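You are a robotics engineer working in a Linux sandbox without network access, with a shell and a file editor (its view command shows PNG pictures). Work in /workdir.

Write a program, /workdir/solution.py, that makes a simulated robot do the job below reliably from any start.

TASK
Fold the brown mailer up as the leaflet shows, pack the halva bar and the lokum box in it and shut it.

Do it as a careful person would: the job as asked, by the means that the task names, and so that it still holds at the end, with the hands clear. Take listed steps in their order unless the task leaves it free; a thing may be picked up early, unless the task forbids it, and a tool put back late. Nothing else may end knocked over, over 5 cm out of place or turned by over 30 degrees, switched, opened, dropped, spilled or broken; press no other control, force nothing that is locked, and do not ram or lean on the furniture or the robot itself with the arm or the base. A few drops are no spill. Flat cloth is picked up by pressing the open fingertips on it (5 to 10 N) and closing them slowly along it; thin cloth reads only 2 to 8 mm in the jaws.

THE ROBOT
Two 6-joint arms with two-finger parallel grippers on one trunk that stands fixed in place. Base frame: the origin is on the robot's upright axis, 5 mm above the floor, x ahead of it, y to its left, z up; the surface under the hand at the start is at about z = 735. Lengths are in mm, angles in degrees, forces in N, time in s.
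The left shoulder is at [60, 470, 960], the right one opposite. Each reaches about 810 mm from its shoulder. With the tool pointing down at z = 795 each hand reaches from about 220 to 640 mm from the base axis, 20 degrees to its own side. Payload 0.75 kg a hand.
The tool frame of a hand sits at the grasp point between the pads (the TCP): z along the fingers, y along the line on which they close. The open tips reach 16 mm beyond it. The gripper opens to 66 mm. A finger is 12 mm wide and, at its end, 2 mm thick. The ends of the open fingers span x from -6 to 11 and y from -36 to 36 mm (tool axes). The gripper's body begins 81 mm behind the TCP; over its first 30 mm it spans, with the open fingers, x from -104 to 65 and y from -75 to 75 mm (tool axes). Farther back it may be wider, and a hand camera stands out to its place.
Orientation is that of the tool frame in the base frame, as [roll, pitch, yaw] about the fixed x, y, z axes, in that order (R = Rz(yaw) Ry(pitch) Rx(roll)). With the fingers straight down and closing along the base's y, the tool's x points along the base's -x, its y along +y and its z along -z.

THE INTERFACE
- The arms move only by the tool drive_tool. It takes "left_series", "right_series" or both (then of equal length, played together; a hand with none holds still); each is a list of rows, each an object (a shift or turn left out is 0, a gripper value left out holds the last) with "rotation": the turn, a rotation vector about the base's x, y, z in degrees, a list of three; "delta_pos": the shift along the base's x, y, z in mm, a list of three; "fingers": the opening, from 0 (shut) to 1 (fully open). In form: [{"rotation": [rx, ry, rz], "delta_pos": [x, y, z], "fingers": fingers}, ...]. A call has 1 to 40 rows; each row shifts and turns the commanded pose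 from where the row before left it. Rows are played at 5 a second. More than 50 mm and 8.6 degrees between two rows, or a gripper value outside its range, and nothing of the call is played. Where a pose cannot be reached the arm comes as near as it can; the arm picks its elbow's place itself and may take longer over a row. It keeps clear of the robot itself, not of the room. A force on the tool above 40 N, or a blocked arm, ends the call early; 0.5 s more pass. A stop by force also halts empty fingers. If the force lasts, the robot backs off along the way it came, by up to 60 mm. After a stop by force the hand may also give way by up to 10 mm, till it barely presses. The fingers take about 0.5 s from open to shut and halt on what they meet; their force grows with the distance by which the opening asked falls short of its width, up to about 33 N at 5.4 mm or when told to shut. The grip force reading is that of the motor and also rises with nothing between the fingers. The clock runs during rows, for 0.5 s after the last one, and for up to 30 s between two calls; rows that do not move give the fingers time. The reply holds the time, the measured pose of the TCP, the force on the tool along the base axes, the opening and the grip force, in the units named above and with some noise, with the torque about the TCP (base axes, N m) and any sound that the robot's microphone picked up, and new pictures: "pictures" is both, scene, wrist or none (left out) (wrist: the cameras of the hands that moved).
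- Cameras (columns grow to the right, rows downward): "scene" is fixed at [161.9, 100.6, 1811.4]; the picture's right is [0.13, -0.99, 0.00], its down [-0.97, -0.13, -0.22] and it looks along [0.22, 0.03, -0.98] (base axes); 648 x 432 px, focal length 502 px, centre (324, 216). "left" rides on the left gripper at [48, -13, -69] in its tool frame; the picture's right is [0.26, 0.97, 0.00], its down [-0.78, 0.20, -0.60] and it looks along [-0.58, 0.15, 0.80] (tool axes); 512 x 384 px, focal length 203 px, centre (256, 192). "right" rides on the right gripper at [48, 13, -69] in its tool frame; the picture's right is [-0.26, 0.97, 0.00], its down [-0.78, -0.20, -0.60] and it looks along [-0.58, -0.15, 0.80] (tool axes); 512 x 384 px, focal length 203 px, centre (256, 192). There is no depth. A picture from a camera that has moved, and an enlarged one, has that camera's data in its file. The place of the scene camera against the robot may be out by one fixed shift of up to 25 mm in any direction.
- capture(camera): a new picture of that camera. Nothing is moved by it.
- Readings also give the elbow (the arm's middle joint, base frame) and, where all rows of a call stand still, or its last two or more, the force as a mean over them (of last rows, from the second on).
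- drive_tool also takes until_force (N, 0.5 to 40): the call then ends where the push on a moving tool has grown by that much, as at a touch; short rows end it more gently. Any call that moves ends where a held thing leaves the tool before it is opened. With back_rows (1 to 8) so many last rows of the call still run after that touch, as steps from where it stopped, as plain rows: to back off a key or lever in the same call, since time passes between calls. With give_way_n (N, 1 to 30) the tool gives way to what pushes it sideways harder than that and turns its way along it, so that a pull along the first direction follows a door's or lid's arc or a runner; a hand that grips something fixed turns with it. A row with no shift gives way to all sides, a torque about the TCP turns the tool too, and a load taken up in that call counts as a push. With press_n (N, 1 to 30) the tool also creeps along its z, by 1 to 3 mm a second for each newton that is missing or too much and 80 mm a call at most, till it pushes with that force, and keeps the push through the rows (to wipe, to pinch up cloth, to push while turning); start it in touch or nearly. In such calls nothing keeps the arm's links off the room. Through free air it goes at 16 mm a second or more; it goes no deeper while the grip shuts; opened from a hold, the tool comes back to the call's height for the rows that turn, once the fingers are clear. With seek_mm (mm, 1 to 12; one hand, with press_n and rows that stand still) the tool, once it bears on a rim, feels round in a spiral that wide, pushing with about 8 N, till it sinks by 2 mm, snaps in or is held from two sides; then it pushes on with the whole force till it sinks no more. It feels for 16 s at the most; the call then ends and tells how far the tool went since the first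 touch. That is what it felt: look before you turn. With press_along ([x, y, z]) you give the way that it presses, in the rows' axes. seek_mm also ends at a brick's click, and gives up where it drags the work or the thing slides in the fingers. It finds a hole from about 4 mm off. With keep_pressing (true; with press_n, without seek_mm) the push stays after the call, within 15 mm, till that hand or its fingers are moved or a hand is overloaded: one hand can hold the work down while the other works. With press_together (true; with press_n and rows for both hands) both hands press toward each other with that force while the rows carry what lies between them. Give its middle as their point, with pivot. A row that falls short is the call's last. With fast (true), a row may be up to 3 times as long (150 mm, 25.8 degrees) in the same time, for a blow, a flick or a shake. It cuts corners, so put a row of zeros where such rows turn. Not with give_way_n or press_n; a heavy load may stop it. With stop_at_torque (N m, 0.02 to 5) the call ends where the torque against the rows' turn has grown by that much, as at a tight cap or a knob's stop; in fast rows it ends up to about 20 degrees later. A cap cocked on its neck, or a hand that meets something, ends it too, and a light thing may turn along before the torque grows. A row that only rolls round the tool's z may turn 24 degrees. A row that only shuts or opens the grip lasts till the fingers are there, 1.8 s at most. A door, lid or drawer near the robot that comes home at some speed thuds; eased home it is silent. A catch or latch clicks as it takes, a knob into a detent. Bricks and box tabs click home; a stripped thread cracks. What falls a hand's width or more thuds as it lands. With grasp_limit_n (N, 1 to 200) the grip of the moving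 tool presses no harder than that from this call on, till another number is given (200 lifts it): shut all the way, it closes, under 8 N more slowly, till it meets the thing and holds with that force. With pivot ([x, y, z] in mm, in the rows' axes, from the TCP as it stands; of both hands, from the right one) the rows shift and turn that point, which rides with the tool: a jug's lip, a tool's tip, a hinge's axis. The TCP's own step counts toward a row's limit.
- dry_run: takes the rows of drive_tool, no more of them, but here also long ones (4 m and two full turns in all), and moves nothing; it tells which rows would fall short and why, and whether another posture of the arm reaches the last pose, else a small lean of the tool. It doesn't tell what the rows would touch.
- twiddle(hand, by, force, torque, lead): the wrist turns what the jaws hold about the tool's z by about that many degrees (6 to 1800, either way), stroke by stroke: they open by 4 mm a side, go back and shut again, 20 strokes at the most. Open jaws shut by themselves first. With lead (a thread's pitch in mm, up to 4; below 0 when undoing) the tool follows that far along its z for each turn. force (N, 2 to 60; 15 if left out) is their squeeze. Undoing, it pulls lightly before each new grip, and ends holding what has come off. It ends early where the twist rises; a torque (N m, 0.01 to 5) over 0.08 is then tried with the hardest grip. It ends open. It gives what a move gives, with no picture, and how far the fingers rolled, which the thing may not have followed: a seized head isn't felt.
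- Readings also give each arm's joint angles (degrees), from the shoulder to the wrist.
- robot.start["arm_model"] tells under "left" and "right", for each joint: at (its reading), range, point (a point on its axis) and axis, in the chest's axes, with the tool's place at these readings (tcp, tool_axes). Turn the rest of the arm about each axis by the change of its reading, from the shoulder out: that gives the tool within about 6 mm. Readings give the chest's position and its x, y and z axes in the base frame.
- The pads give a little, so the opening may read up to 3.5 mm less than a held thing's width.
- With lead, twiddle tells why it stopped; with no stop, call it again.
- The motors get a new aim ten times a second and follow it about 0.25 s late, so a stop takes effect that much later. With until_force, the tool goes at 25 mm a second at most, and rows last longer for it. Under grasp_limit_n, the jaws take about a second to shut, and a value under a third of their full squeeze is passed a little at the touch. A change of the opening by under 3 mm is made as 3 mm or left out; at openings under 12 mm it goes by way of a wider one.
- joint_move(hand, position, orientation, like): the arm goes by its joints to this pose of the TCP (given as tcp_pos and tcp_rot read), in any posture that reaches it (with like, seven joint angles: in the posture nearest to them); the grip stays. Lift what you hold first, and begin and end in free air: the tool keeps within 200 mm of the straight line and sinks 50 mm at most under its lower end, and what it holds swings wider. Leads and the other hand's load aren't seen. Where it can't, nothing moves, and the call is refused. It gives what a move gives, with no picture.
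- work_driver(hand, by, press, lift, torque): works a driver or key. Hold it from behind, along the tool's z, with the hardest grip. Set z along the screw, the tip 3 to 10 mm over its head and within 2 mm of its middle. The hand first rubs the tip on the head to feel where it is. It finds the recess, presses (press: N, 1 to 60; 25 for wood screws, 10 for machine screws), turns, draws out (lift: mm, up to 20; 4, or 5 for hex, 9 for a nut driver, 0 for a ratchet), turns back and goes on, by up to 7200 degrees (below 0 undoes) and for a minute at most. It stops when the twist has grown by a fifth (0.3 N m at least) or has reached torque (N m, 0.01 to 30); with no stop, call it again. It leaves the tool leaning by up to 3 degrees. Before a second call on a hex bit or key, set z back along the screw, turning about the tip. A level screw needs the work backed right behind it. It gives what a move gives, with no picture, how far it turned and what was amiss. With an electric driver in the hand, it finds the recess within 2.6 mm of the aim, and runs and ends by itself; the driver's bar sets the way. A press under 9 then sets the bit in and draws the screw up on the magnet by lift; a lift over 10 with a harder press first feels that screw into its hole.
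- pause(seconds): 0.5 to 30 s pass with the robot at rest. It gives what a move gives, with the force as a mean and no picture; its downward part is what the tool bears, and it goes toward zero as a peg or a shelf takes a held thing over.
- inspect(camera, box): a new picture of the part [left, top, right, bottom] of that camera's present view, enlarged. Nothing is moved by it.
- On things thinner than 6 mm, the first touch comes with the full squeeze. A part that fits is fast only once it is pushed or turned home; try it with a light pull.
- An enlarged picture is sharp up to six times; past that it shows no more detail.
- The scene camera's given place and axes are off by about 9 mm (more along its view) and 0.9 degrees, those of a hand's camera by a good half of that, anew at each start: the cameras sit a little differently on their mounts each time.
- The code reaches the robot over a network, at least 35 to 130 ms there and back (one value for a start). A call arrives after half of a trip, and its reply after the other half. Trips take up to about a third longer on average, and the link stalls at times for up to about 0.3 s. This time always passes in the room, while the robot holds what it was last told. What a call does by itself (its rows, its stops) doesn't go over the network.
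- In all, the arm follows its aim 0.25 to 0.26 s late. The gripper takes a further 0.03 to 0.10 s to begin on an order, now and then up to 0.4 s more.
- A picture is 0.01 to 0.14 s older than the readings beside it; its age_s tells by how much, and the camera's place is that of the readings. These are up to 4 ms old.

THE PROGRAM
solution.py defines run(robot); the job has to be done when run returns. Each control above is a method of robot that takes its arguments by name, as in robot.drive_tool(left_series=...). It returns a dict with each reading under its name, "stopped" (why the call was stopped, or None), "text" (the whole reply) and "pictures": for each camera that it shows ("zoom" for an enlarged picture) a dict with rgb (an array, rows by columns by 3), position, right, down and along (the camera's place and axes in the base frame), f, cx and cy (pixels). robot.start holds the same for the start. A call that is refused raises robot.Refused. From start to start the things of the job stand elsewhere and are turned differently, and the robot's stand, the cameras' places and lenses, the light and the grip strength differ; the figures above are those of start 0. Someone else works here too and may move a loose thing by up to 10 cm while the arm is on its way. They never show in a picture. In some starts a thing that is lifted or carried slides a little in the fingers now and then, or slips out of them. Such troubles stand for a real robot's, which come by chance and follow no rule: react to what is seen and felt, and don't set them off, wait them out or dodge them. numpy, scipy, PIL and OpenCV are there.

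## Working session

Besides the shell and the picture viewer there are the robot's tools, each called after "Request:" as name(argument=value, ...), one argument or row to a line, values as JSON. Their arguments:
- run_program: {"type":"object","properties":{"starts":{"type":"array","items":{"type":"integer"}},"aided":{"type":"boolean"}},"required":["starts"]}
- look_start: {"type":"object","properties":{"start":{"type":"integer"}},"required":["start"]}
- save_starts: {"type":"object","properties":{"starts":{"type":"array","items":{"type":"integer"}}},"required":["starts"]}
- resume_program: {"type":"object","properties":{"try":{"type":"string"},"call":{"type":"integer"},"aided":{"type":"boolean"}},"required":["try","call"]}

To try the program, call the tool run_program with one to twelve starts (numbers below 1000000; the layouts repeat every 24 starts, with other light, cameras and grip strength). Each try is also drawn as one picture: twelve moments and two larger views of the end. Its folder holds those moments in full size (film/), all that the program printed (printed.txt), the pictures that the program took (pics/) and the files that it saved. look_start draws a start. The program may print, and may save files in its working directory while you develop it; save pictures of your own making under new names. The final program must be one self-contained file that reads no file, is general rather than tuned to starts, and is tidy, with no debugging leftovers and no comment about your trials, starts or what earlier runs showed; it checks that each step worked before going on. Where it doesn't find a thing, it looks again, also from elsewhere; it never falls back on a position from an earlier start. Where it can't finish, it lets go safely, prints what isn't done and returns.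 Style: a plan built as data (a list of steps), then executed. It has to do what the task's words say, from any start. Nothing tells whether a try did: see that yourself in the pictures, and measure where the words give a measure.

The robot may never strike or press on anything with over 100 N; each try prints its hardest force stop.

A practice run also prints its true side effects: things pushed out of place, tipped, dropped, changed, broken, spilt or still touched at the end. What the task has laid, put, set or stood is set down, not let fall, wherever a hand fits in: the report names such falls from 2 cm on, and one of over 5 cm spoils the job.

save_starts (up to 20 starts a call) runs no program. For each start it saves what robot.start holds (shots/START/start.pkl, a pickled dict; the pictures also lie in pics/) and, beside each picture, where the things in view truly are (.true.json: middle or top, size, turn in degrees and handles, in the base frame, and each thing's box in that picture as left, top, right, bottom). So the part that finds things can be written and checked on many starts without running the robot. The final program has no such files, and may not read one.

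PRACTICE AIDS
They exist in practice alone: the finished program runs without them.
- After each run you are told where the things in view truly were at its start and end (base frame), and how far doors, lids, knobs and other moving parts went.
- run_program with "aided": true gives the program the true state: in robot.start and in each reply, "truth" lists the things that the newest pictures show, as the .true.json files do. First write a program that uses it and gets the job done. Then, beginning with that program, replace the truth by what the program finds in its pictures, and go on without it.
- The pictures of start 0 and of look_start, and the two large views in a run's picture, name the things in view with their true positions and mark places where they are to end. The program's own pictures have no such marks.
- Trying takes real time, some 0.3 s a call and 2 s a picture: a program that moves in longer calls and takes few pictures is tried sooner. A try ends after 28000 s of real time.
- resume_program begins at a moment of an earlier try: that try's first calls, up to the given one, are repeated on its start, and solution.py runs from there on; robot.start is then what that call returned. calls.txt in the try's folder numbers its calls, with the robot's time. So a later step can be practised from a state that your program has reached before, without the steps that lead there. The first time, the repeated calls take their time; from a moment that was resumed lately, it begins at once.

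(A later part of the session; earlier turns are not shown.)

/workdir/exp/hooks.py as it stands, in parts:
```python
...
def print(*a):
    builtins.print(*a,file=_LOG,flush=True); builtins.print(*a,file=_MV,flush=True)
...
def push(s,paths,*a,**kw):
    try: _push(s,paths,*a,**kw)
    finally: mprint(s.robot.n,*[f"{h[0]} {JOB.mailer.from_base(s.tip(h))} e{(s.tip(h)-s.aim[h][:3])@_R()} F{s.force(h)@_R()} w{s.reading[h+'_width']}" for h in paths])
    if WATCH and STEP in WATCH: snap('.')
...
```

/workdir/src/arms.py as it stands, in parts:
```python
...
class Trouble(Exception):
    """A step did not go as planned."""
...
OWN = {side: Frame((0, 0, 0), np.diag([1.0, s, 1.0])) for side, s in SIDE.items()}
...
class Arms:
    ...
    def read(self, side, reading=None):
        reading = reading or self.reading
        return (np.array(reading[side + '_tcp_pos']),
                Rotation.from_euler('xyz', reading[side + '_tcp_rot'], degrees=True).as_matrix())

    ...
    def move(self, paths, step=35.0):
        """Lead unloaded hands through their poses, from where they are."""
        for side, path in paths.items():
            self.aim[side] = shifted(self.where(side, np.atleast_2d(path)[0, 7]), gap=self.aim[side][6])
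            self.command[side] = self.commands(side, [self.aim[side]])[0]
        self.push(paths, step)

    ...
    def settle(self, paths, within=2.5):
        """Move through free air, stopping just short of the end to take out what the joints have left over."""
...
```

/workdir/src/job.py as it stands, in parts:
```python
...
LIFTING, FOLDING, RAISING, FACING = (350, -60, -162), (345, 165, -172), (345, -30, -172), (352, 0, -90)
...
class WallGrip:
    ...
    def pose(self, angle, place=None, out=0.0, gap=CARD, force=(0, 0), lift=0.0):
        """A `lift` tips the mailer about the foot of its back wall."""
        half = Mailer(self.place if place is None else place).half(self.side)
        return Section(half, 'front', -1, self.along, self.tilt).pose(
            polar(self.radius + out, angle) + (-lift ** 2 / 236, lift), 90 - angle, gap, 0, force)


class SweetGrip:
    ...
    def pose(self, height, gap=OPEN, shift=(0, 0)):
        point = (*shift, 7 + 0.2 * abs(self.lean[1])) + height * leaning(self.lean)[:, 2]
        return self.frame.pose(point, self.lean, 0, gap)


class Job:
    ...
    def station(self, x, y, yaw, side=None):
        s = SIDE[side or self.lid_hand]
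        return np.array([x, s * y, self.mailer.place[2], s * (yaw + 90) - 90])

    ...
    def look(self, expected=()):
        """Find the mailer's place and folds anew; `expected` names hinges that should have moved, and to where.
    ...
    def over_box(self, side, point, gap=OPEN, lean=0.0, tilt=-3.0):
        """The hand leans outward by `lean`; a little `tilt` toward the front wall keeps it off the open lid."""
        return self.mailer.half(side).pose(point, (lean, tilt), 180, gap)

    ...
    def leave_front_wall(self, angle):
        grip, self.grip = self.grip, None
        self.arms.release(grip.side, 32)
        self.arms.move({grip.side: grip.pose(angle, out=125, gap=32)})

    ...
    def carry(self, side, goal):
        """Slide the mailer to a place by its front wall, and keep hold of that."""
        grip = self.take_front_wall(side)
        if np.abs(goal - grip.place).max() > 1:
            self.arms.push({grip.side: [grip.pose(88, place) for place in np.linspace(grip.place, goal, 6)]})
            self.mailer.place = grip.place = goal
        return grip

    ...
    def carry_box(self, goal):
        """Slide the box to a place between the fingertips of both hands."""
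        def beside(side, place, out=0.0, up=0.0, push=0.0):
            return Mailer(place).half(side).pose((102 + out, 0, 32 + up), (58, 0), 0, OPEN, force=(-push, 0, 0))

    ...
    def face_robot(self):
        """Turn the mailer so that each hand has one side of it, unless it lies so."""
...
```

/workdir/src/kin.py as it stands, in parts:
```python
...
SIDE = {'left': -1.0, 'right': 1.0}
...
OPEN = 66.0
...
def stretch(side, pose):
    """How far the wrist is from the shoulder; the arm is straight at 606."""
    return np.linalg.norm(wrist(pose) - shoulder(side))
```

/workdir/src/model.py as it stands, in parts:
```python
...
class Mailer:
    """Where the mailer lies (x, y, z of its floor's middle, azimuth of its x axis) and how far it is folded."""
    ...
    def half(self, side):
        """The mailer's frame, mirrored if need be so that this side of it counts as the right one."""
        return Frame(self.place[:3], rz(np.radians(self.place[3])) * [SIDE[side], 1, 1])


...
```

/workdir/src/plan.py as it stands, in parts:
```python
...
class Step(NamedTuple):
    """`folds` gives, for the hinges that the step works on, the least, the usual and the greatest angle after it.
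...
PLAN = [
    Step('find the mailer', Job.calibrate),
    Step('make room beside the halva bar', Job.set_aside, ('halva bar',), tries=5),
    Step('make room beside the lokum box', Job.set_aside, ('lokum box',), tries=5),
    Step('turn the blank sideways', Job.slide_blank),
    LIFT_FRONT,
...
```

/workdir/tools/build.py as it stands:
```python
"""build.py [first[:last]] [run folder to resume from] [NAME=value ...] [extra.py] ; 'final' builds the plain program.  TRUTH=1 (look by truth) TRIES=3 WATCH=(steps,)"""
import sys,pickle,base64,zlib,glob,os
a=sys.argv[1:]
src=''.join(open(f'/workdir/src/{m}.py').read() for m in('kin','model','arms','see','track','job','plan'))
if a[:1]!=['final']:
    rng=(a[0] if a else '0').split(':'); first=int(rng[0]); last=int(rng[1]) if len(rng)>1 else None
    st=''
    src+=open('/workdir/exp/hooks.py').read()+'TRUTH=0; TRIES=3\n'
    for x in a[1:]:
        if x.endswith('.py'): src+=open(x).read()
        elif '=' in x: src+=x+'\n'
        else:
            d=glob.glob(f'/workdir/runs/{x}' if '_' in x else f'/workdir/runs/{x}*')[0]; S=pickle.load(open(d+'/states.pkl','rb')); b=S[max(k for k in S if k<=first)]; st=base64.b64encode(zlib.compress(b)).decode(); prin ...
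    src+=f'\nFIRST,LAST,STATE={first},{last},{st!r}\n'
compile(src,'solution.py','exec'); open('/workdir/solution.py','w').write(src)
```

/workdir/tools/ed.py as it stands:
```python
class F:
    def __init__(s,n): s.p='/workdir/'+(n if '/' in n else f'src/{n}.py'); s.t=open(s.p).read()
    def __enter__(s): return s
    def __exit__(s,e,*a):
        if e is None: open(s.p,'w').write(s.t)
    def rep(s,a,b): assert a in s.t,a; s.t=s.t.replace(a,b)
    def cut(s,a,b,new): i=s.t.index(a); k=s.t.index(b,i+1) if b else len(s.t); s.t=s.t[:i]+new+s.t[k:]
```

```bash
cd /workdir && PYTHONPATH=tools python3 - <<'EOF'
from ed import F
with F('job') as f:
    f.rep("""pose((102 + out, 0, 32 + up)""","""pose((98 + out, 0, 32 + up)""")
    f.rep("((110, 130), (60, 40), (8, 0))]","((110, 130), (60, 40), (12, 0))]")
    f.rep("""        self.arms.push({side: [*(beside(side, place, 0, 3, 8) for place in places), beside(side, goal, 15)]
                        for side in SIDE}, 12)
        self.arms.move({side: beside(side, goal, 110, 130) for side in SIDE})
""","""        self.arms.push({side: [beside(side, place, 0, 2, 6) for place in places] for side in SIDE}, 12)
        self.arms.push({side: [beside(side, goal, 20), beside(side, goal, 110, 130)] for side in SIDE}, 20)
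""")
EOF
cat > exp/x_99.py <<'EOF'
def act(self):
    self.face_robot()
    for g in ((375,25,-97),(340,-20,-84)):
        self.carry_box(np.array([g[0],g[1],self.mailer.place[2],g[2]])); self.look()
PLAN[17]=Step('t',act,tries=1)
EOF
python3 tools/build.py 17:18 096_start125 exp/x_99.py
```

```text
resume 096_start125 call 376
```

Request:
resume_program(
  try="096_start125",
  call=376,
)

```text
start 125: the program ran to its end; ended at 845 s after 31 calls; force stops 0; side effects: none; picture: runs/099_start125/film.png
truly, at the start (base frame, mm): brown mailer middle [339.0, -117.0, 734.0], turned -117.0 degrees; halva bar middle [584.0, 223.0, 741.0], turned -60.0 degrees; brown mailer inside top [343.0, -118.0, 735.0], turned -117.0 degrees; lokum box middle [501.0, -375.0, 742.0], turned 172.0 degrees; brown mailer right lid wing middle [448.0, -295.0, 734.0], turned to 0.0 degrees (shut 90.0, open 0.0); brown mailer right back ear middle [362.0, -265.0, 734.0], turned to 0.0 degrees (shut 90.0, open 0.0); brown mailer lid middle [497.0, -198.0, 734.0], turned to -0.0 degrees (shut 90.0, open 0.0); brown mailer left front ear middle [316.0, 31.0, 734.0], turned to -0.0 degrees (shut 90.0, open 0.0); brown mailer back wall middle [419.0, -157.0, 734.0], turned to -0.0 degrees (shut 90.0, open 0.0); brown mailer right outer wall middle [280.0, -231.0, 734.0], turned to -0.0 degrees (shut 90.0, open 0.0); brown mailer tuck flap middle [572.0, -236.0, 734.0], turned to -0.0 degrees (shut 90.0, open 0.0); brown mailer right wall top middle [265.0, -261.0, 734.0], turned to 0.0 degrees (shut 90.0, open 0.0); brown mailer right inner wall middle [250.0, -291.0, 734.0], turned to 0.0 degrees (shut 90.0, open 0.0); brown mailer left outer wall middle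 [398.0, -2.0, 734.0], turned to -0.0 degrees (shut 90.0, open 0.0); brown mailer left wall top middle [414.0, 28.0, 734.0], turned to 0.0 degrees (shut 90.0, open 0.0); brown mailer front wall middle [260.0, -76.0, 734.0], turned to 0.0 degrees (shut 90.0, open 0.0)
truly, at the end (base frame, mm): brown mailer middle [381.0, -17.0, 734.0], turned -87.0 degrees; halva bar middle [371.0, -18.0, 744.0], turned -88.0 degrees; brown mailer inside top [385.0, -17.0, 735.0], turned -87.0 degrees; lokum box middle [369.0, -19.0, 763.0], turned 91.0 degrees; brown mailer left lid wing middle [433.0, 95.0, 853.0], turned to 0.5 degrees (shut 90.0, open 0.0); brown mailer right lid wing middle [444.0, -124.0, 853.0], turned to 0.1 degrees (shut 90.0, open 0.0); brown mailer left wall top middle [376.0, 78.0, 795.0], turned to 84.1 degrees (shut 90.0, open 0.0); brown mailer right wall top middle [385.0, -112.0, 795.0], turned to 81.3 degrees (shut 90.0, open 0.0); brown mailer right front ear middle [352.0, -114.0, 763.0], turned to 89.5 degrees (shut 90.0, open 0.0); brown mailer left outer wall middle [376.0, 81.0, 765.0], turned to 89.6 degrees (shut 90.0, open 0.0); brown mailer left front ear middle [343.0, 76.0, 763.0], turned to 89.5 degrees (shut 90.0, open 0.0); brown mailer right outer wall middle [386.0, -115.0, 765.0], turned to 89.6 degrees (shut 90.0, open 0.0); brown mailer left inner wall middle [376.0, 74.0, 766.0], turned to 95.2 degrees (shut 90.0, open 0.0); brown mailer right inner wall middle [385.0, -108.0, 766.0], turned to 97.9 degrees (shut 90.0, open 0.0); brown mailer tuck flap middle [437.0, -14.0, 937.0], turned to -2.6 degrees (shut 90.0, open 0.0); brown mailer lid middle [438.0, -14.0, 852.0], turned to 2.4 degrees (shut 90.0, open 0.0)
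truly, parts that move: brown mailer right lid wing turns from 90 (shut) to 0 (open) degrees: 0 at the start, 0 to 0.1 on the way, 0.1 at the end; brown mailer right back ear turns from 90 (shut) to 0 (open) degrees: 0 at the start, 0 to 0 on the way, 0 at the end; brown mailer lid turns from 90 (shut) to 0 (open) degrees: -0 at the start, -0 to 2.4 on the way, 2.4 at the end; brown mailer left front ear turns from 90 (shut) to 0 (open) degrees: -0 at the start, -0 to 90.5 on the way, 89.5 at the end; brown mailer back wall turns from 90 (shut) to 0 (open) degrees: -0 at the start, -0 to 89.4 on the way, 89.4 at the end; brown mailer right outer wall turns from 90 (shut) to 0 (open) degrees: -0 at the start, -0 to 90.4 on the way, 89.6 at the end; brown mailer tuck flap turns from 90 (shut) to 0 (open) degrees: -0 at the start, -2.7 to -0 on the way, -2.6 at the end; brown mailer right wall top turns from 90 (shut) to 0 (open) degrees: 0 at the start, 0 to 81.3 on the way, 81.3 at the end
```

```bash
cd /workdir && cut -c1-190 runs/099*/moves.txt | grep -v '^[0-9]*$' | head -30
```

```text
== 17 t (call 377, 804.3 s)
378 l [-121.4    3.6   44.7] e[-0.6  3.6  3.8] F[-3.5 -5.3  5.1] w65.9 r [119.6   4.5  44.9] e[-1.1  4.5  4. ] F[ 3.5 -4.3  4.7] w65.6
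379 l [-109.8    0.3   32.3] e[0.2 0.3 0.3] F[-3.9 -6.8  4.1] w65.9 r [109.8  -0.3  32. ] e[-0.2 -0.3 -0. ] F[ 3.7 -3.2  4.3] w65.6
380 l [-128.7  -34.6   28.2] e[-2.9 -0.3 -5.8] F[-6.1  5.5 -7.6] w65.9 r [ 74.  -11.7  32.9] e[ 4.7  3.7 -1.1] F[13.3 -3.9  5.1] w65.6
381 l [-234.8  -48.1  158.4] e[ 0.5 -3.2 -3.6] F[ 1.3  5.3 -3.5] w65.9 r [179.9  -8.4 157.7] e[ 1.1 -3.6 -4.3] F[-4.5  5.9 -4.8] w65.6
382 l [-255.8  -15.9  184.9] e[-0.8  1.1  1.4] F[-0.9  1.6 -3. ] w65.9 r [255.6 -15.  184.2] e[0.6 2.  0.7] F[ 0.9 -0.8 -4.7] w65.6
385  S [378  -1 736 -90] 
track time 0.7
386 l [-120.2    1.6   43.2] e[0.6 1.6 2.2] F[-3.4 -5.   5.3] w65.9 r [120.    1.   45.2] e[-0.8  1.   4.3] F[ 2.8 -4.3  4.3] w65.6
387 l [-109.8    0.5   32.9] e[0.2 0.5 0.9] F[-3.9 -4.6  5.1] w65.9 r [109.3   0.4  31.8] e[-0.7  0.4 -0.2] F[ 3.3 -4.6  4.8] w65.6
388 l [-125.2   12.    32.8] e[-2.1  2.6 -1.2] F[-10.4  -6.3   3.6] w65.9 r [ 76.8 -13.5  27.3] e[ 5.3  1.  -6.7] F[ 5.   5.6 -6.9] w65.6
389 l [-231.6   20.1  158.1] e[ 0.7 -2.7 -3.9] F[ 0.7 -0.6 -5.2] w65.9 r [180.6 -31.3 155.8] e[-0.  -3.5 -6.2] F[-2.5  3.8 -5.7] w65.6
390 l [-241.6  -68.1  184.2] e[-0.3  1.8  0.7] F[-1.2  6.2 -0.2] w65.9 r [266.6  -5.9 185.2] e[1.8 1.9 1.7] F[ 0.4 -0.5 -4.7] w65.6
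393  S [381  23 736 -97] 
track time 0.7
394 l [-121.     0.7   45.2] e[-0.3  0.7  4.2] F[-2.4 -4.9  4.9] w65.9 r [117.1   1.3  45. ] e[-3.7  1.3  4.1] F[ 4.6 -4.4  4.3] w65.6
395 l [-109.3    0.2   32. ] e[ 0.7  0.2 -0. ] F[-1.7 -5.   5.2] w65.9 r [110.8   0.3  31.9] e[ 0.8  0.3 -0.1] F[ 4.8 -3.3  4.5] w65.6
396 l [-53.2 -51.6  29.2] e[-5.2  5.5 -4.8] F[-4.4  5.8 -9. ] w65.9 r [145.7 -13.6  31.3] e[ 2.8 -0.6 -2.7] F[ 3.5  3.  -1.7] w65.6
397 l [-154.9  -82.7  158.4] e[ 0.4 -0.9 -3.6] F[ 3.5  6.6 -4.8] w65.9 r [253.1   6.4 156.1] e[ 3.  -5.3 -5.9] F[-0.7 -2.  -5. ] w65.6
398 l [-260.2   21.4  182.2] e[-0.2 -0.9 -1.3] F[ 1.1 -0.5 -7.1] w65.9 r [248.3 -28.1 184.4] e[1.1 2.9 0.9] F[-0.1  7.6 -0.8] w65.6
401  S [381 -15 736 -87] 
track time 0.6
404  S [381 -15 736 -87] 
track time 0.5
407  S [381 -15 736 -87] 
track time 0.5
end 407 843.2
```

```bash
cd /workdir; for d in runs/091_*; do grep -l FAILED $d/out.txt >/dev/null && echo $d $(grep FAILED $d/out.txt); done; grep -n "SWEETS =" -A4 src/see.py
```

```text
runs/091_start100 FAILED 20 shut the lid
runs/091_start102 FAILED 13 lock the left inner wall
runs/091_start104 FAILED 1 make room beside the halva bar
runs/091_start107 FAILED 15 pack the halva bar
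7:SWEETS = {'halva bar': ((110, 45, 18), (-0.31, 0.49)), 'lokum box': ((100, 48, 19), (0.45, -0.16))}
8-
9-
10-class View:
11-    """A picture with its camera: `axes` holds the picture's right, down and along as columns."""
```

```bash
cd /workdir && grep -A14 '^== 19' runs/091_start100/out.txt | cut -c1-170; cat > tools/reach.py <<'EOF'
import sys,re
src=''.join(open(f'/workdir/src/{m}.py').read() for m in('kin','model','arms','see','track','job','plan'))
exec(src)
class FakeArms:
    def __init__(s): s.worst=0; s.aim={h:OWN[h].pose((335,-255,925),(0,-35),-105,OPEN) for h in SIDE}; s.clamped={}; s.clicks=0; s.reading={'left_width':9,'right_width':9}
    def push(s,paths,*a):
        for h,p in paths.items():
            for q in np.atleast_2d(p): s.worst=max(s.worst,stretch(h,q)); s.aim[h]=q
    move=settle=push
    def clamp(s,*a): return 9
    def grip_card(s,*a): pass
    def release(s,*a): pass
    def wait(s,*a): pass
def job(place,angles):
    j=Job.__new__(Job); j.arms=FakeArms(); j.mailer=Mailer(place,angles); j.lid_hand='left'; j.grip=None; j.face_robot=lambda:0; j.look=lambda *a:0; return j
B={'front':89,'back':84,**{f'{s} {w} ear':88 for s in SIDE for w in('front','back')},'left outer':42,'right outer':42}
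L={**B,'back':88,'left outer':90,'left top':85,'left inner':95}; X={**L,'right outer':90,'right top':85,'right inner':95}; W={**X,'left wing':92,'right wing':92}; Fl={**W,'lid':32,'flap':56}
for x in (340,355,370,385,400):
  for y,yaw in ((-35,-90),(-35,-96),(0,-90)):
    o=[]
    for f,a,ang in ((Job.close_side_wall,'left',B),(Job.close_side_wall,'right',L),(Job.fold_wing,'right',X),(Job.fold_wing,'left',X),(Job.fold_flap,'right',W),(Job.shut_lid,'left',Fl)):
        j=job((x,y,735,yaw),ang); f(j,a); o.append(round(j.arms.worst))
    j=job((x,y,735,yaw),X); o.append(round(stretch('left',j.over_box('left',(0,-7,9)))))
    print(x,y,yaw,o)
EOF
python3 tools/reach.py
```

```text
== 19 fold the flap (call 474, 1050.4 s)
488  T  [365 -32 751 -95]  
== 20 shut the lid (call 488, 1091.7 s)
shut the lid: the jaws have not got the card
500  T  [409 -30 751 -89]  
       halva bar [397 -27 761 -90   0]
       lokum box [395 -33 780  91   0]
503  T  [409 -30 751 -89]  
shut the lid: the jaws have not got the card
514  T  [454 -38 751 -93]  flap=57
       halva bar [436 -33 761 -93   0]
       lokum box [433 -39 780  88   0]
517  T  [454 -38 751 -93]  
   ! 518 left hand out of reach, approached as far as the arm can: row 29 (row 29: joint 2 at its end (1 is at the shoulder); short by 7.0 mm and 0.0 degrees)
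shut the lid: left hand out of reach, approached as far as the arm can: row 29 (row 29: joint 2 at its end (1 is at the shoulder); short by 7.0 mm and 0.0 degrees)
340 -35 -90 [495, 478, 569, 525, 379, 572, 566]
340 -35 -96 [493, 478, 583, 512, 350, 584, 565]
340 0 -90 [464, 464, 546, 546, 394, 547, 535]
355 -35 -90 [502, 485, 579, 535, 393, 581, 573]
355 -35 -96 [500, 485, 592, 522, 363, 594, 572]
355 0 -90 [471, 471, 556, 556, 408, 557, 543]
370 -35 -90 [509, 492, 588, 546, 407, 591, 581]
370 -35 -96 [507, 493, 602, 532, 377, 603, 579]
370 0 -90 [479, 479, 566, 566, 421, 567, 551]
385 -35 -90 [517, 500, 598, 556, 420, 601, 588]
385 -35 -96 [515, 501, 612, 543, 391, 614, 587]
385 0 -90 [487, 487, 577, 577, 434, 578, 559]
400 -35 -90 [524, 508, 608, 567, 434, 611, 596]
400 -35 -96 [523, 509, 622, 554, 405, 624, 595]
400 0 -90 [495, 495, 587, 587, 448, 588, 567]
```

```bash
cd /workdir && PYTHONPATH=tools python3 - <<'EOF'
from ed import F
with F('job') as f:
    f.cut("    def carry_box(self, goal):","    # ------------------------------------------------------------ the ears",'''    def square_box(self, goal):
        """Push the box sideways and square it between the fingertips of both hands."""
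        def beside(side, place, out=0.0, up=0.0, push=0.0):
            return Mailer(place).half(side).pose((100 + out, 0, 34 + up), (58, 0), 0, OPEN, force=(-push, 0, 0))

        places = np.linspace(self.mailer.place, np.r_[self.mailer.place[0], goal[1:]], 6)
        self.arms.settle({side: [beside(side, places[0], *at) for at in ((110, 130), (60, 40), (12, 0))]
                          for side in SIDE}, 4)
        self.arms.push({side: [beside(side, place, 0, 2, 4) for place in places] for side in SIDE}, 12)
        self.arms.push({side: [beside(side, places[-1], *at) for at in ((20, 4), (110, 130))] for side in SIDE}, 20)
        self.mailer.place = places[-1]

    def face_robot(self):
        """Bring the mailer to where each hand has one side of it, unless it lies so."""
        goal, is_box = self.station(*FACING), self.mailer.is_box()
        limits = np.array((35, 18, 1, 4) if is_box else (24, 48, 1, 7))
        for slack in (1, 1.2, 1.4, 1.6):
            is_off = np.abs(self.mailer.place - goal) > slack * limits
            if not is_off.any():
                return
            if is_box and (self.mailer['lid'] > 15 or not is_off[0]):
                self.square_box(goal)
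            else:
                self.carry('left' if self.mailer.place[3] < -90 else 'right', goal)
                self.leave_front_wall(88)
            self.look()
        raise Trouble('the mailer does not stay in its place')

''')
EOF
python3 tools/build.py 0
```

```text
(no output)
```

Request:
run_program(
  starts=[132,133,134,135,136,137,138,139,140,141,142,143],
)

```text
start 132: the program ran to its end; ended at 1015 s after 444 calls; force stops 0; side effects: none; picture: runs/100_start132/film.png
truly, at the start (base frame, mm): brown mailer middle [337.0, -137.0, 737.0], turned -96.0 degrees; halva bar middle [476.0, 238.0, 745.0], turned 90.0 degrees; brown mailer inside top [341.0, -138.0, 739.0], turned -96.0 degrees; lokum box middle [354.0, -462.0, 745.0], turned 130.0 degrees; brown mailer right back ear middle [412.0, -267.0, 737.0], turned to 0.0 degrees (shut 90.0, open 0.0); brown mailer left inner wall middle [357.0, 58.0, 737.0], turned to 0.0 degrees (shut 90.0, open 0.0); brown mailer left wall top middle [354.0, 25.0, 737.0], turned to 0.0 degrees (shut 90.0, open 0.0); brown mailer left outer wall middle [350.0, -9.0, 737.0], turned to -0.0 degrees (shut 90.0, open 0.0); brown mailer right lid wing middle [503.0, -265.0, 737.0], turned to 0.0 degrees (shut 90.0, open 0.0); brown mailer right wall top middle [320.0, -299.0, 737.0], turned to 0.0 degrees (shut 90.0, open 0.0); brown mailer right inner wall middle [317.0, -332.0, 737.0], turned to 0.0 degrees (shut 90.0, open 0.0); brown mailer right outer wall middle [324.0, -266.0, 737.0], turned to -0.0 degrees (shut 90.0, open 0.0); brown mailer left front ear middle [262.0, -8.0, 737.0], turned to -0.0 degrees (shut 90.0, open 0.0); brown mailer left back ear middle [437.0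, -26.0, 737.0], turned to 0.0 degrees (shut 90.0, open 0.0); brown mailer back wall middle [426.0, -146.0, 737.0], turned to -0.0 degrees (shut 90.0, open 0.0); brown mailer lid middle [514.0, -155.0, 737.0], turned to -0.0 degrees (shut 90.0, open 0.0)
truly, at the end (base frame, mm): brown mailer left wall top middle [364.0, 99.0, 799.0], turned to 84.7 degrees (shut 90.0, open 0.0); brown mailer right wall top middle [364.0, -91.0, 799.0], turned to 82.8 degrees (shut 90.0, open 0.0); brown mailer left outer wall middle [364.0, 102.0, 768.0], turned to 89.6 degrees (shut 90.0, open 0.0); brown mailer left front ear middle [331.0, 99.0, 767.0], turned to 89.5 degrees (shut 90.0, open 0.0); brown mailer right outer wall middle [364.0, -95.0, 768.0], turned to 89.6 degrees (shut 90.0, open 0.0); brown mailer left inner wall middle [364.0, 95.0, 769.0], turned to 94.6 degrees (shut 90.0, open 0.0); brown mailer left lid wing middle [364.0, 90.0, 774.0], turned to 91.2 degrees (shut 90.0, open 0.0); brown mailer right inner wall middle [364.0, -88.0, 769.0], turned to 96.4 degrees (shut 90.0, open 0.0); brown mailer right lid wing middle [364.0, -83.0, 774.0], turned to 91.3 degrees (shut 90.0, open 0.0); brown mailer lid middle [364.0, 4.0, 796.0], turned to 91.3 degrees (shut 90.0, open 0.0); brown mailer front wall middle [304.0, 4.0, 768.0], turned to 89.3 degrees (shut 90.0, open 0.0); brown mailer tuck flap middle [307.0, 4.0, 767.0], turned to 88.3 degrees (shut 90.0, open 0.0); brown mailer back wall middle [422.0, 4.0, 768.0], turned to 91.0 degrees (shut 90.0, open 0.0); leaflet middle [731.0, -256.0, 869.0], turned -122.0 degrees
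truly, parts that move: brown mailer right back ear turns from 90 (shut) to 0 (open) degrees: 0 at the start, -0.2 to 145.6 on the way, 89.5 at the end; brown mailer left inner wall turns from 90 (shut) to 0 (open) degrees: 0 at the start, 0 to 110.4 on the way, 94.6 at the end; brown mailer left wall top turns from 90 (shut) to 0 (open) degrees: 0 at the start, 0 to 99.4 on the way, 84.7 at the end; brown mailer left outer wall turns from 90 (shut) to 0 (open) degrees: -0 at the start, -0 to 90.4 on the way, 89.6 at the end; brown mailer right lid wing turns from 90 (shut) to 0 (open) degrees: 0 at the start, 0 to 153.4 on the way, 91.3 at the end; brown mailer right wall top turns from 90 (shut) to 0 (open) degrees: 0 at the start, -0.5 to 99.6 on the way, 82.8 at the end; brown mailer right inner wall turns from 90 (shut) to 0 (open) degrees: 0 at the start, -0.3 to 109.4 on the way, 96.4 at the end; brown mailer right outer wall turns from 90 (shut) to 0 (open) degrees: -0 at the start, -0.4 to 90.4 on the way, 89.6 at the end

start 133: the program ran to its end; ended at 1049 s after 466 calls; force stops 0; side effects: none; picture: runs/100_start133/film.png
truly, at the start (base frame, mm): brown mailer middle [305.0, -168.0, 735.0], turned -103.0 degrees; halva bar middle [376.0, 143.0, 742.0], turned -14.0 degrees; brown mailer inside top [308.0, -169.0, 736.0], turned -103.0 degrees; lokum box middle [426.0, -535.0, 743.0], turned 8.0 degrees; brown mailer left front ear middle [247.0, -30.0, 735.0], turned to -0.0 degrees (shut 90.0, open 0.0); brown mailer left outer wall middle [334.0, -42.0, 735.0], turned to -0.0 degrees (shut 90.0, open 0.0); brown mailer left wall top middle [342.0, -9.0, 735.0], turned to 0.0 degrees (shut 90.0, open 0.0); brown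 mailer left inner wall middle [350.0, 23.0, 735.0], turned to 0.0 degrees (shut 90.0, open 0.0); brown mailer front wall middle [218.0, -147.0, 735.0], turned to 0.0 degrees (shut 90.0, open 0.0); brown mailer left back ear middle [418.0, -70.0, 735.0], turned to 0.0 degrees (shut 90.0, open 0.0); brown mailer right back ear middle [362.0, -306.0, 735.0], turned to 0.0 degrees (shut 90.0, open 0.0); brown mailer back wall middle [392.0, -189.0, 735.0], turned to -0.0 degrees (shut 90.0, open 0.0); brown mailer right inner wall middle [259.0, -359.0, 735.0], turned to 0.0 degrees (shut 90.0, open 0.0); brown mailer right wall top middle [267.0, -326.0, 735.0], turned to 0.0 degrees (shut 90.0, open 0.0); brown mailer right lid wing middle [453.0, -316.0, 735.0], turned to 0.0 degrees (shut 90.0, open 0.0); brown mailer right outer wall middle [275.0, -293.0, 735.0], turned to -0.0 degrees (shut 90.0, open 0.0)
truly, at the end (base frame, mm): brown mailer middle [367.0, 6.0, 735.0], turned -90.0 degrees; brown mailer right wall top middle [367.0, -89.0, 796.0], turned to 83.7 degrees (shut 90.0, open 0.0); brown mailer left wall top middle [367.0, 101.0, 796.0], turned to 83.7 degrees (shut 90.0, open 0.0); brown mailer right outer wall middle [367.0, -92.0, 766.0], turned to 89.6 degrees (shut 90.0, open 0.0); brown mailer left outer wall middle [367.0, 105.0, 766.0], turned to 89.6 degrees (shut 90.0, open 0.0); brown mailer right front ear middle [334.0, -89.0, 764.0], turned to 89.5 degrees (shut 90.0, open 0.0); brown mailer right inner wall middle [367.0, -85.0, 767.0], turned to 95.6 degrees (shut 90.0, open 0.0); brown mailer left inner wall middle [367.0, 98.0, 767.0], turned to 95.6 degrees (shut 90.0, open 0.0); brown mailer right lid wing middle [367.0, -80.0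, 771.0], turned to 92.0 degrees (shut 90.0, open 0.0); brown mailer left lid wing middle [368.0, 92.0, 771.0], turned to 93.4 degrees (shut 90.0, open 0.0); brown mailer lid middle [368.0, 6.0, 794.0], turned to 91.4 degrees (shut 90.0, open 0.0); brown mailer front wall middle [308.0, 6.0, 765.0], turned to 89.3 degrees (shut 90.0, open 0.0); brown mailer tuck flap middle [311.0, 6.0, 764.0], turned to 88.1 degrees (shut 90.0, open 0.0); brown mailer back wall middle [425.0, 6.0, 766.0], turned to 90.9 degrees (shut 90.0, open 0.0); leaflet middle [728.0, -216.0, 866.0], turned -104.0 degrees
truly, parts that move: brown mailer left front ear turns from 90 (shut) to 0 (open) degrees: -0 at the start, -22 to 148.4 on the way, 89.5 at the end; brown mailer left outer wall turns from 90 (shut) to 0 (open) degrees: -0 at the start, -0 to 90.4 on the way, 89.6 at the end; brown mailer left wall top turns from 90 (shut) to 0 (open) degrees: 0 at the start, 0 to 99.4 on the way, 83.7 at the end; brown mailer left inner wall turns from 90 (shut) to 0 (open) degrees: 0 at the start, 0 to 110.9 on the way, 95.6 at the end; brown mailer front wall turns from 90 (shut) to 0 (open) degrees: 0 at the start, 0 to 145.9 on the way, 89.3 at the end; brown mailer left back ear turns from 90 (shut) to 0 (open) degrees: 0 at the start, -0.2 to 146.7 on the way, 89.5 at the end; brown mailer right back ear turns from 90 (shut) to 0 (open) degrees: 0 at the start, -0.1 to 144.1 on the way, 89.5 at the end; brown mailer back wall turns from 90 (shut) to 0 (open) degrees: -0 at the start, -0.1 to 129.8 on the way, 90.9 at the end

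start 134: the program ran to its end; ended at 966 s after 439 calls; force stops 0; side effects: none; picture: runs/100_start134/film.png
truly, at the start (base frame, mm): brown mailer middle [301.0, -107.0, 737.0], turned -124.0 degrees; halva bar middle [475.0, 153.0, 744.0], turned 151.0 degrees; brown mailer inside top [305.0, -110.0, 738.0], turned -124.0 degrees; lokum box middle [282.0, -451.0, 745.0], turned -21.0 degrees; brown mailer left front ear middle [297.0, 42.0, 737.0], turned to -0.0 degrees (shut 90.0, open 0.0); brown mailer front wall middle [228.0, -57.0, 737.0], turned to 0.0 degrees (shut 90.0, open 0.0); brown mailer left outer wall middle [374.0, -1.0, 737.0], turned to -0.0 degrees (shut 90.0, open 0.0); brown mailer left wall top middle [393.0, 27.0, 737.0], turned to 0.0 degrees (shut 90.0, open 0.0); brown mailer left inner wall middle [412.0, 54.0, 737.0], turned to 0.0 degrees (shut 90.0, open 0.0); brown mailer left back ear middle [443.0, -57.0, 737.0], turned to 0.0 degrees (shut 90.0, open 0.0); brown mailer back wall middle [375.0, -158.0, 737.0], turned to -0.0 degrees (shut 90.0, open 0.0); brown mailer right lid wing middle [387.0, -299.0, 737.0], turned to 0.0 degrees (shut 90.0, open 0.0); brown mailer right outer wall middle [228.0, -214.0, 737.0], turned to -0.0 degrees (shut 90.0, open 0.0); brown mailer tuck flap middle [517.0, -255.0, 737.0], turned to -0.0 degrees (shut 90.0, open 0.0); brown mailer right wall top middle [209.0, -242.0, 737.0], turned to 0.0 degrees (shut 90.0, open 0.0); brown mailer right back ear middle [306.0, -257.0, 737.0], turned to 0.0 degrees (shut 90.0, open 0.0)
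truly, at the end (base frame, mm): brown mailer middle [370.0, -1.0, 737.0], turned -90.0 degrees; brown mailer right wall top middle [370.0, -96.0, 798.0], turned to 83.2 degrees (shut 90.0, open 0.0); brown mailer left wall top middle [371.0, 94.0, 798.0], turned to 83.9 degrees (shut 90.0, open 0.0); brown mailer right outer wall middle [370.0, -99.0, 768.0], turned to 89.6 degrees (shut 90.0, open 0.0); brown mailer left outer wall middle [371.0, 98.0, 768.0], turned to 89.6 degrees (shut 90.0, open 0.0); brown mailer right front ear middle [337.0, -96.0, 766.0], turned to 89.5 degrees (shut 90.0, open 0.0); brown mailer right inner wall middle [370.0, -92.0, 769.0], turned to 96.1 degrees (shut 90.0, open 0.0); brown mailer left inner wall middle [371.0, 91.0, 769.0], turned to 95.4 degrees (shut 90.0, open 0.0); brown mailer left lid wing middle [371.0, 86.0, 773.0], turned to 91.5 degrees (shut 90.0, open 0.0); brown mailer right lid wing middle [371.0, -86.0, 773.0], turned to 95.3 degrees (shut 90.0, open 0.0); brown mailer lid middle [371.0, -1.0, 796.0], turned to 91.5 degrees (shut 90.0, open 0.0); brown mailer front wall middle [311.0, -1.0, 767.0], turned to 89.3 degrees (shut 90.0, open 0.0); brown mailer tuck flap middle [314.0, -1.0, 766.0], turned to 88.0 degrees (shut 90.0, open 0.0); brown mailer back wall middle [429.0, -1.0, 768.0], turned to 90.8 degrees (shut 90.0, open 0.0); leaflet middle [732.0, -322.0, 868.0], turned -107.0 degrees
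truly, parts that move: brown mailer left front ear turns from 90 (shut) to 0 (open) degrees: -0 at the start, -22 to 148 on the way, 89.5 at the end; brown mailer front wall turns from 90 (shut) to 0 (open) degrees: 0 at the start, 0 to 145.9 on the way, 89.3 at the end; brown mailer left outer wall turns from 90 (shut) to 0 (open) degrees: -0 at the start, -0 to 90.4 on the way, 89.6 at the end; brown mailer left wall top turns from 90 (shut) to 0 (open) degrees: 0 at the start, 0 to 99.3 on the way, 83.9 at the end; brown mailer left inner wall turns from 90 (shut) to 0 (open) degrees: 0 at the start, 0 to 109.1 on the way, 95.4 at the end; brown mailer left back ear turns from 90 (shut) to 0 (open) degrees: 0 at the start, 0 to 144.1 on the way, 89.5 at the end; brown mailer back wall turns from 90 (shut) to 0 (open) degrees: -0 at the start, -0 to 127.8 on the way, 90.8 at the end; brown mailer right lid wing turns from 90 (shut) to 0 (open) degrees: 0 at the start, 0 to 159.9 on the way, 95.3 at the end

start 135: the program ran to its end; ended at 946 s after 423 calls; force stops 0; side effects: none; picture: runs/100_start135/film.png
truly, at the start (base frame, mm): brown mailer middle [338.0, -48.0, 734.0], turned -58.0 degrees; halva bar middle [470.0, 269.0, 742.0], turned -81.0 degrees; brown mailer inside top [341.0, -46.0, 736.0], turned -58.0 degrees; lokum box middle [457.0, -362.0, 742.0], turned -35.0 degrees; brown mailer left back ear middle [348.0, 101.0, 734.0], turned to 0.0 degrees (shut 90.0, open 0.0); brown mailer left outer wall middle [269.0, 61.0, 734.0], turned to -0.0 degrees (shut 90.0, open 0.0); brown mailer left wall top middle [251.0, 90.0, 734.0], turned to 0.0 degrees (shut 90.0, open 0.0); brown mailer back wall middle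 [414.0, -1.0, 734.0], turned to -0.0 degrees (shut 90.0, open 0.0); brown mailer left lid wing middle [431.0, 139.0, 734.0], turned to 0.0 degrees (shut 90.0, open 0.0); brown mailer left inner wall middle [234.0, 118.0, 734.0], turned to 0.0 degrees (shut 90.0, open 0.0); brown mailer right front ear middle [327.0, -198.0, 734.0], turned to -0.0 degrees (shut 90.0, open 0.0); brown mailer lid middle [488.0, 46.0, 734.0], turned to -0.0 degrees (shut 90.0, open 0.0); brown mailer right wall top middle [424.0, -186.0, 734.0], turned to 0.0 degrees (shut 90.0, open 0.0); brown mailer left front ear middle [199.0, 8.0, 734.0], turned to -0.0 degrees (shut 90.0, open 0.0); brown mailer right outer wall middle [406.0, -158.0, 734.0], turned to -0.0 degrees (shut 90.0, open 0.0); brown mailer right inner wall middle [441.0, -215.0, 734.0], turned to 0.0 degrees (shut 90.0, open 0.0)
truly, at the end (base frame, mm): brown mailer middle [350.0, 2.0, 734.0], turned -90.0 degrees; brown mailer right wall top middle [350.0, -93.0, 796.0], turned to 83.6 degrees (shut 90.0, open 0.0); brown mailer left wall top middle [350.0, 98.0, 796.0], turned to 85.8 degrees (shut 90.0, open 0.0); brown mailer right outer wall middle [350.0, -96.0, 765.0], turned to 89.6 degrees (shut 90.0, open 0.0); brown mailer left outer wall middle [350.0, 101.0, 765.0], turned to 89.6 degrees (shut 90.0, open 0.0); brown mailer right inner wall middle [350.0, -89.0, 766.0], turned to 95.7 degrees (shut 90.0, open 0.0); brown mailer right lid wing middle [351.0, -84.0, 771.0], turned to 90.2 degrees (shut 90.0, open 0.0); brown mailer left front ear middle [317.0, 98.0, 764.0], turned to 89.5 degrees (shut 90.0, open 0.0); brown mailer left inner wall middle [350.0, 94.0, 766.0], turned to 93.5 degrees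 (shut 90.0, open 0.0); brown mailer left lid wing middle [350.0, 89.0, 771.0], turned to 91.9 degrees (shut 90.0, open 0.0); brown mailer lid middle [351.0, 2.0, 793.0], turned to 91.5 degrees (shut 90.0, open 0.0); brown mailer front wall middle [290.0, 2.0, 765.0], turned to 89.3 degrees (shut 90.0, open 0.0); brown mailer tuck flap middle [294.0, 2.0, 764.0], turned to 88.0 degrees (shut 90.0, open 0.0); brown mailer back wall middle [408.0, 3.0, 765.0], turned to 90.8 degrees (shut 90.0, open 0.0)
truly, parts that move: brown mailer left back ear turns from 90 (shut) to 0 (open) degrees: 0 at the start, 0 to 141.8 on the way, 89.5 at the end; brown mailer left outer wall turns from 90 (shut) to 0 (open) degrees: -0 at the start, -0 to 90.4 on the way, 89.6 at the end; brown mailer left wall top turns from 90 (shut) to 0 (open) degrees: 0 at the start, -0.1 to 99.4 on the way, 85.8 at the end; brown mailer back wall turns from 90 (shut) to 0 (open) degrees: -0 at the start, -0 to 126.7 on the way, 90.8 at the end; brown mailer left lid wing turns from 90 (shut) to 0 (open) degrees: 0 at the start, 0 to 154.5 on the way, 91.9 at the end; brown mailer left inner wall turns from 90 (shut) to 0 (open) degrees: 0 at the start, -0.1 to 107.6 on the way, 93.5 at the end; brown mailer right front ear turns from 90 (shut) to 0 (open) degrees: -0 at the start, -23.2 to 149.6 on the way, 89.5 at the end; brown mailer lid turns from 90 (shut) to 0 (open) degrees: -0 at the start, -2.1 to 91.5 on the way, 91.5 at the end

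start 136: the program ran to its end; ended at 1083 s after 542 calls; force stops 0; side effects: none; picture: runs/100_start136/film.png
truly, at the start (base frame, mm): brown mailer middle [293.0, -2.0, 738.0], turned -90.0 degrees; halva bar middle [266.0, 358.0, 746.0], turned -101.0 degrees; brown mailer inside top [297.0, -2.0, 740.0], turned -90.0 degrees; lokum box middle [466.0, -291.0, 746.0], turned -17.0 degrees; brown mailer left wall top middle [292.0, 160.0, 738.0], turned to 0.0 degrees (shut 90.0, open 0.0); brown mailer left inner wall middle [292.0, 194.0, 738.0], turned to 0.0 degrees (shut 90.0, open 0.0); brown mailer right wall top middle [294.0, -165.0, 738.0], turned to 0.0 degrees (shut 90.0, open 0.0); brown mailer left outer wall middle [292.0, 127.0, 738.0], turned to -0.0 degrees (shut 90.0, open 0.0); brown mailer right outer wall middle [293.0, -131.0, 738.0], turned to -0.0 degrees (shut 90.0, open 0.0); brown mailer right inner wall middle [294.0, -199.0, 738.0], turned to 0.0 degrees (shut 90.0, open 0.0); brown mailer left back ear middle [380.0, 119.0, 738.0], turned to 0.0 degrees (shut 90.0, open 0.0); brown mailer right back ear middle [382.0, -123.0, 738.0], turned to 0.0 degrees (shut 90.0, open 0.0); brown mailer left front ear middle [204.0, 118.0, 738.0], turned to -0.0 degrees (shut 90.0, open 0.0); brown mailer right front ear middle [205.0, -124.0, 738.0], turned to -0.0 degrees (shut 90.0, open 0.0); brown mailer left lid wing middle [471.0, 108.0, 738.0], turned to 0.0 degrees (shut 90.0, open 0.0); brown mailer right lid wing middle [472.0, -111.0, 738.0], turned to 0.0 degrees (shut 90.0, open 0.0)
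truly, at the end (base frame, mm): brown mailer middle [369.0, 0.0, 738.0], turned -90.0 degrees; halva bar middle [221.0, 421.0, 746.0], turned -12.0 degrees; brown mailer inside top [373.0, 0.0, 740.0], turned -90.0 degrees; lokum box middle [460.0, -325.0, 746.0], turned 0.0 degrees; brown mailer left lid wing middle [429.0, 109.0, 858.0], turned to 0.1 degrees (shut 90.0, open 0.0); brown mailer right lid wing middle [428.0, -110.0, 858.0], turned to 0.4 degrees (shut 90.0, open 0.0); brown mailer left wall top middle [370.0, 95.0, 800.0], turned to 84.9 degrees (shut 90.0, open 0.0); brown mailer right wall top middle [368.0, -95.0, 800.0], turned to 84.3 degrees (shut 90.0, open 0.0); brown mailer left outer wall middle [370.0, 98.0, 769.0], turned to 89.6 degrees (shut 90.0, open 0.0); brown mailer left front ear middle [336.0, 95.0, 768.0], turned to 89.5 degrees (shut 90.0, open 0.0); brown mailer right outer wall middle [368.0, -99.0, 769.0], turned to 89.6 degrees (shut 90.0, open 0.0); brown mailer left inner wall middle [369.0, 91.0, 770.0], turned to 94.4 degrees (shut 90.0, open 0.0); brown mailer right front ear middle [335.0, -95.0, 768.0], turned to 89.5 degrees (shut 90.0, open 0.0); brown mailer right inner wall middle [368.0, -91.0, 770.0], turned to 95.0 degrees (shut 90.0, open 0.0); brown mailer tuck flap middle [430.0, 0.0, 941.0], turned to -2.8 degrees (shut 90.0, open 0.0); brown mailer lid middle [429.0, 0.0, 857.0], turned to 0.7 degrees (shut 90.0, open 0.0)
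truly, parts that move: brown mailer left wall top turns from 90 (shut) to 0 (open) degrees: 0 at the start, 0 to 99.1 on the way, 84.9 at the end; brown mailer left inner wall turns from 90 (shut) to 0 (open) degrees: 0 at the start, 0 to 108.1 on the way, 94.4 at the end; brown mailer right wall top turns from 90 (shut) to 0 (open) degrees: 0 at the start, 0 to 99.4 on the way, 84.3 at the end; brown mailer left outer wall turns from 90 (shut) to 0 (open) degrees: -0 at the start, -0.1 to 90.4 on the way, 89.6 at the end; brown mailer right outer wall turns from 90 (shut) to 0 (open) degrees: -0 at the start, -0 to 90.4 on the way, 89.6 at the end; brown mailer right inner wall turns from 90 (shut) to 0 (open) degrees: 0 at the start, 0 to 107.7 on the way, 95 at the end; brown mailer left back ear turns from 90 (shut) to 0 (open) degrees: 0 at the start, -0.1 to 141.8 on the way, 89.5 at the end; brown mailer right back ear turns from 90 (shut) to 0 (open) degrees: 0 at the start, -0.1 to 142.4 on the way, 89.5 at the end
FAILED 15 pack the halva bar

start 137: the program ran to its end; ended at 1029 s after 454 calls; force stops 0; side effects: none; picture: runs/100_start137/film.png
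truly, at the start (base frame, mm): brown mailer middle [323.0, 16.0, 744.0], turned -105.0 degrees; halva bar middle [497.0, 270.0, 752.0], turned 141.0 degrees; brown mailer inside top [327.0, 15.0, 746.0], turned -105.0 degrees; lokum box middle [364.0, -400.0, 752.0], turned 40.0 degrees; brown mailer right back ear middle [378.0, -123.0, 744.0], turned to 0.0 degrees (shut 90.0, open 0.0); brown mailer right lid wing middle [468.0, -135.0, 744.0], turned to 0.0 degrees (shut 90.0, open 0.0); brown mailer right inner wall middle [273.0, -173.0, 744.0], turned to 0.0 degrees (shut 90.0, open 0.0); brown mailer right wall top middle [282.0, -141.0, 744.0], turned to 0.0 degrees (shut 90.0, open 0.0); brown mailer right outer wall middle [290.0, -108.0, 744.0], turned to -0.0 degrees (shut 90.0, open 0.0); brown mailer front wall middle [237.0, 39.0, 744.0], turned to 0.0 degrees (shut 90.0, open 0.0); brown mailer left front ear middle [269.0, 156.0, 744.0], turned to -0.0 degrees (shut 90.0, open 0.0); brown mailer left outer wall middle [356.0, 141.0, 744.0], turned to -0.0 degrees (shut 90.0, open 0.0); brown mailer lid middle [495.0, -29.0, 744.0], turned to -0.0 degrees (shut 90.0, open 0.0); brown mailer back wall middle [410.0, -7.0, 744.0], turned to -0.0 degrees (shut 90.0, open 0.0); brown mailer left wall top middle [365.0, 174.0, 744.0], turned to 0.0 degrees (shut 90.0, open 0.0); brown mailer left inner wall middle [373.0, 206.0, 744.0], turned to 0.0 degrees (shut 90.0, open 0.0)
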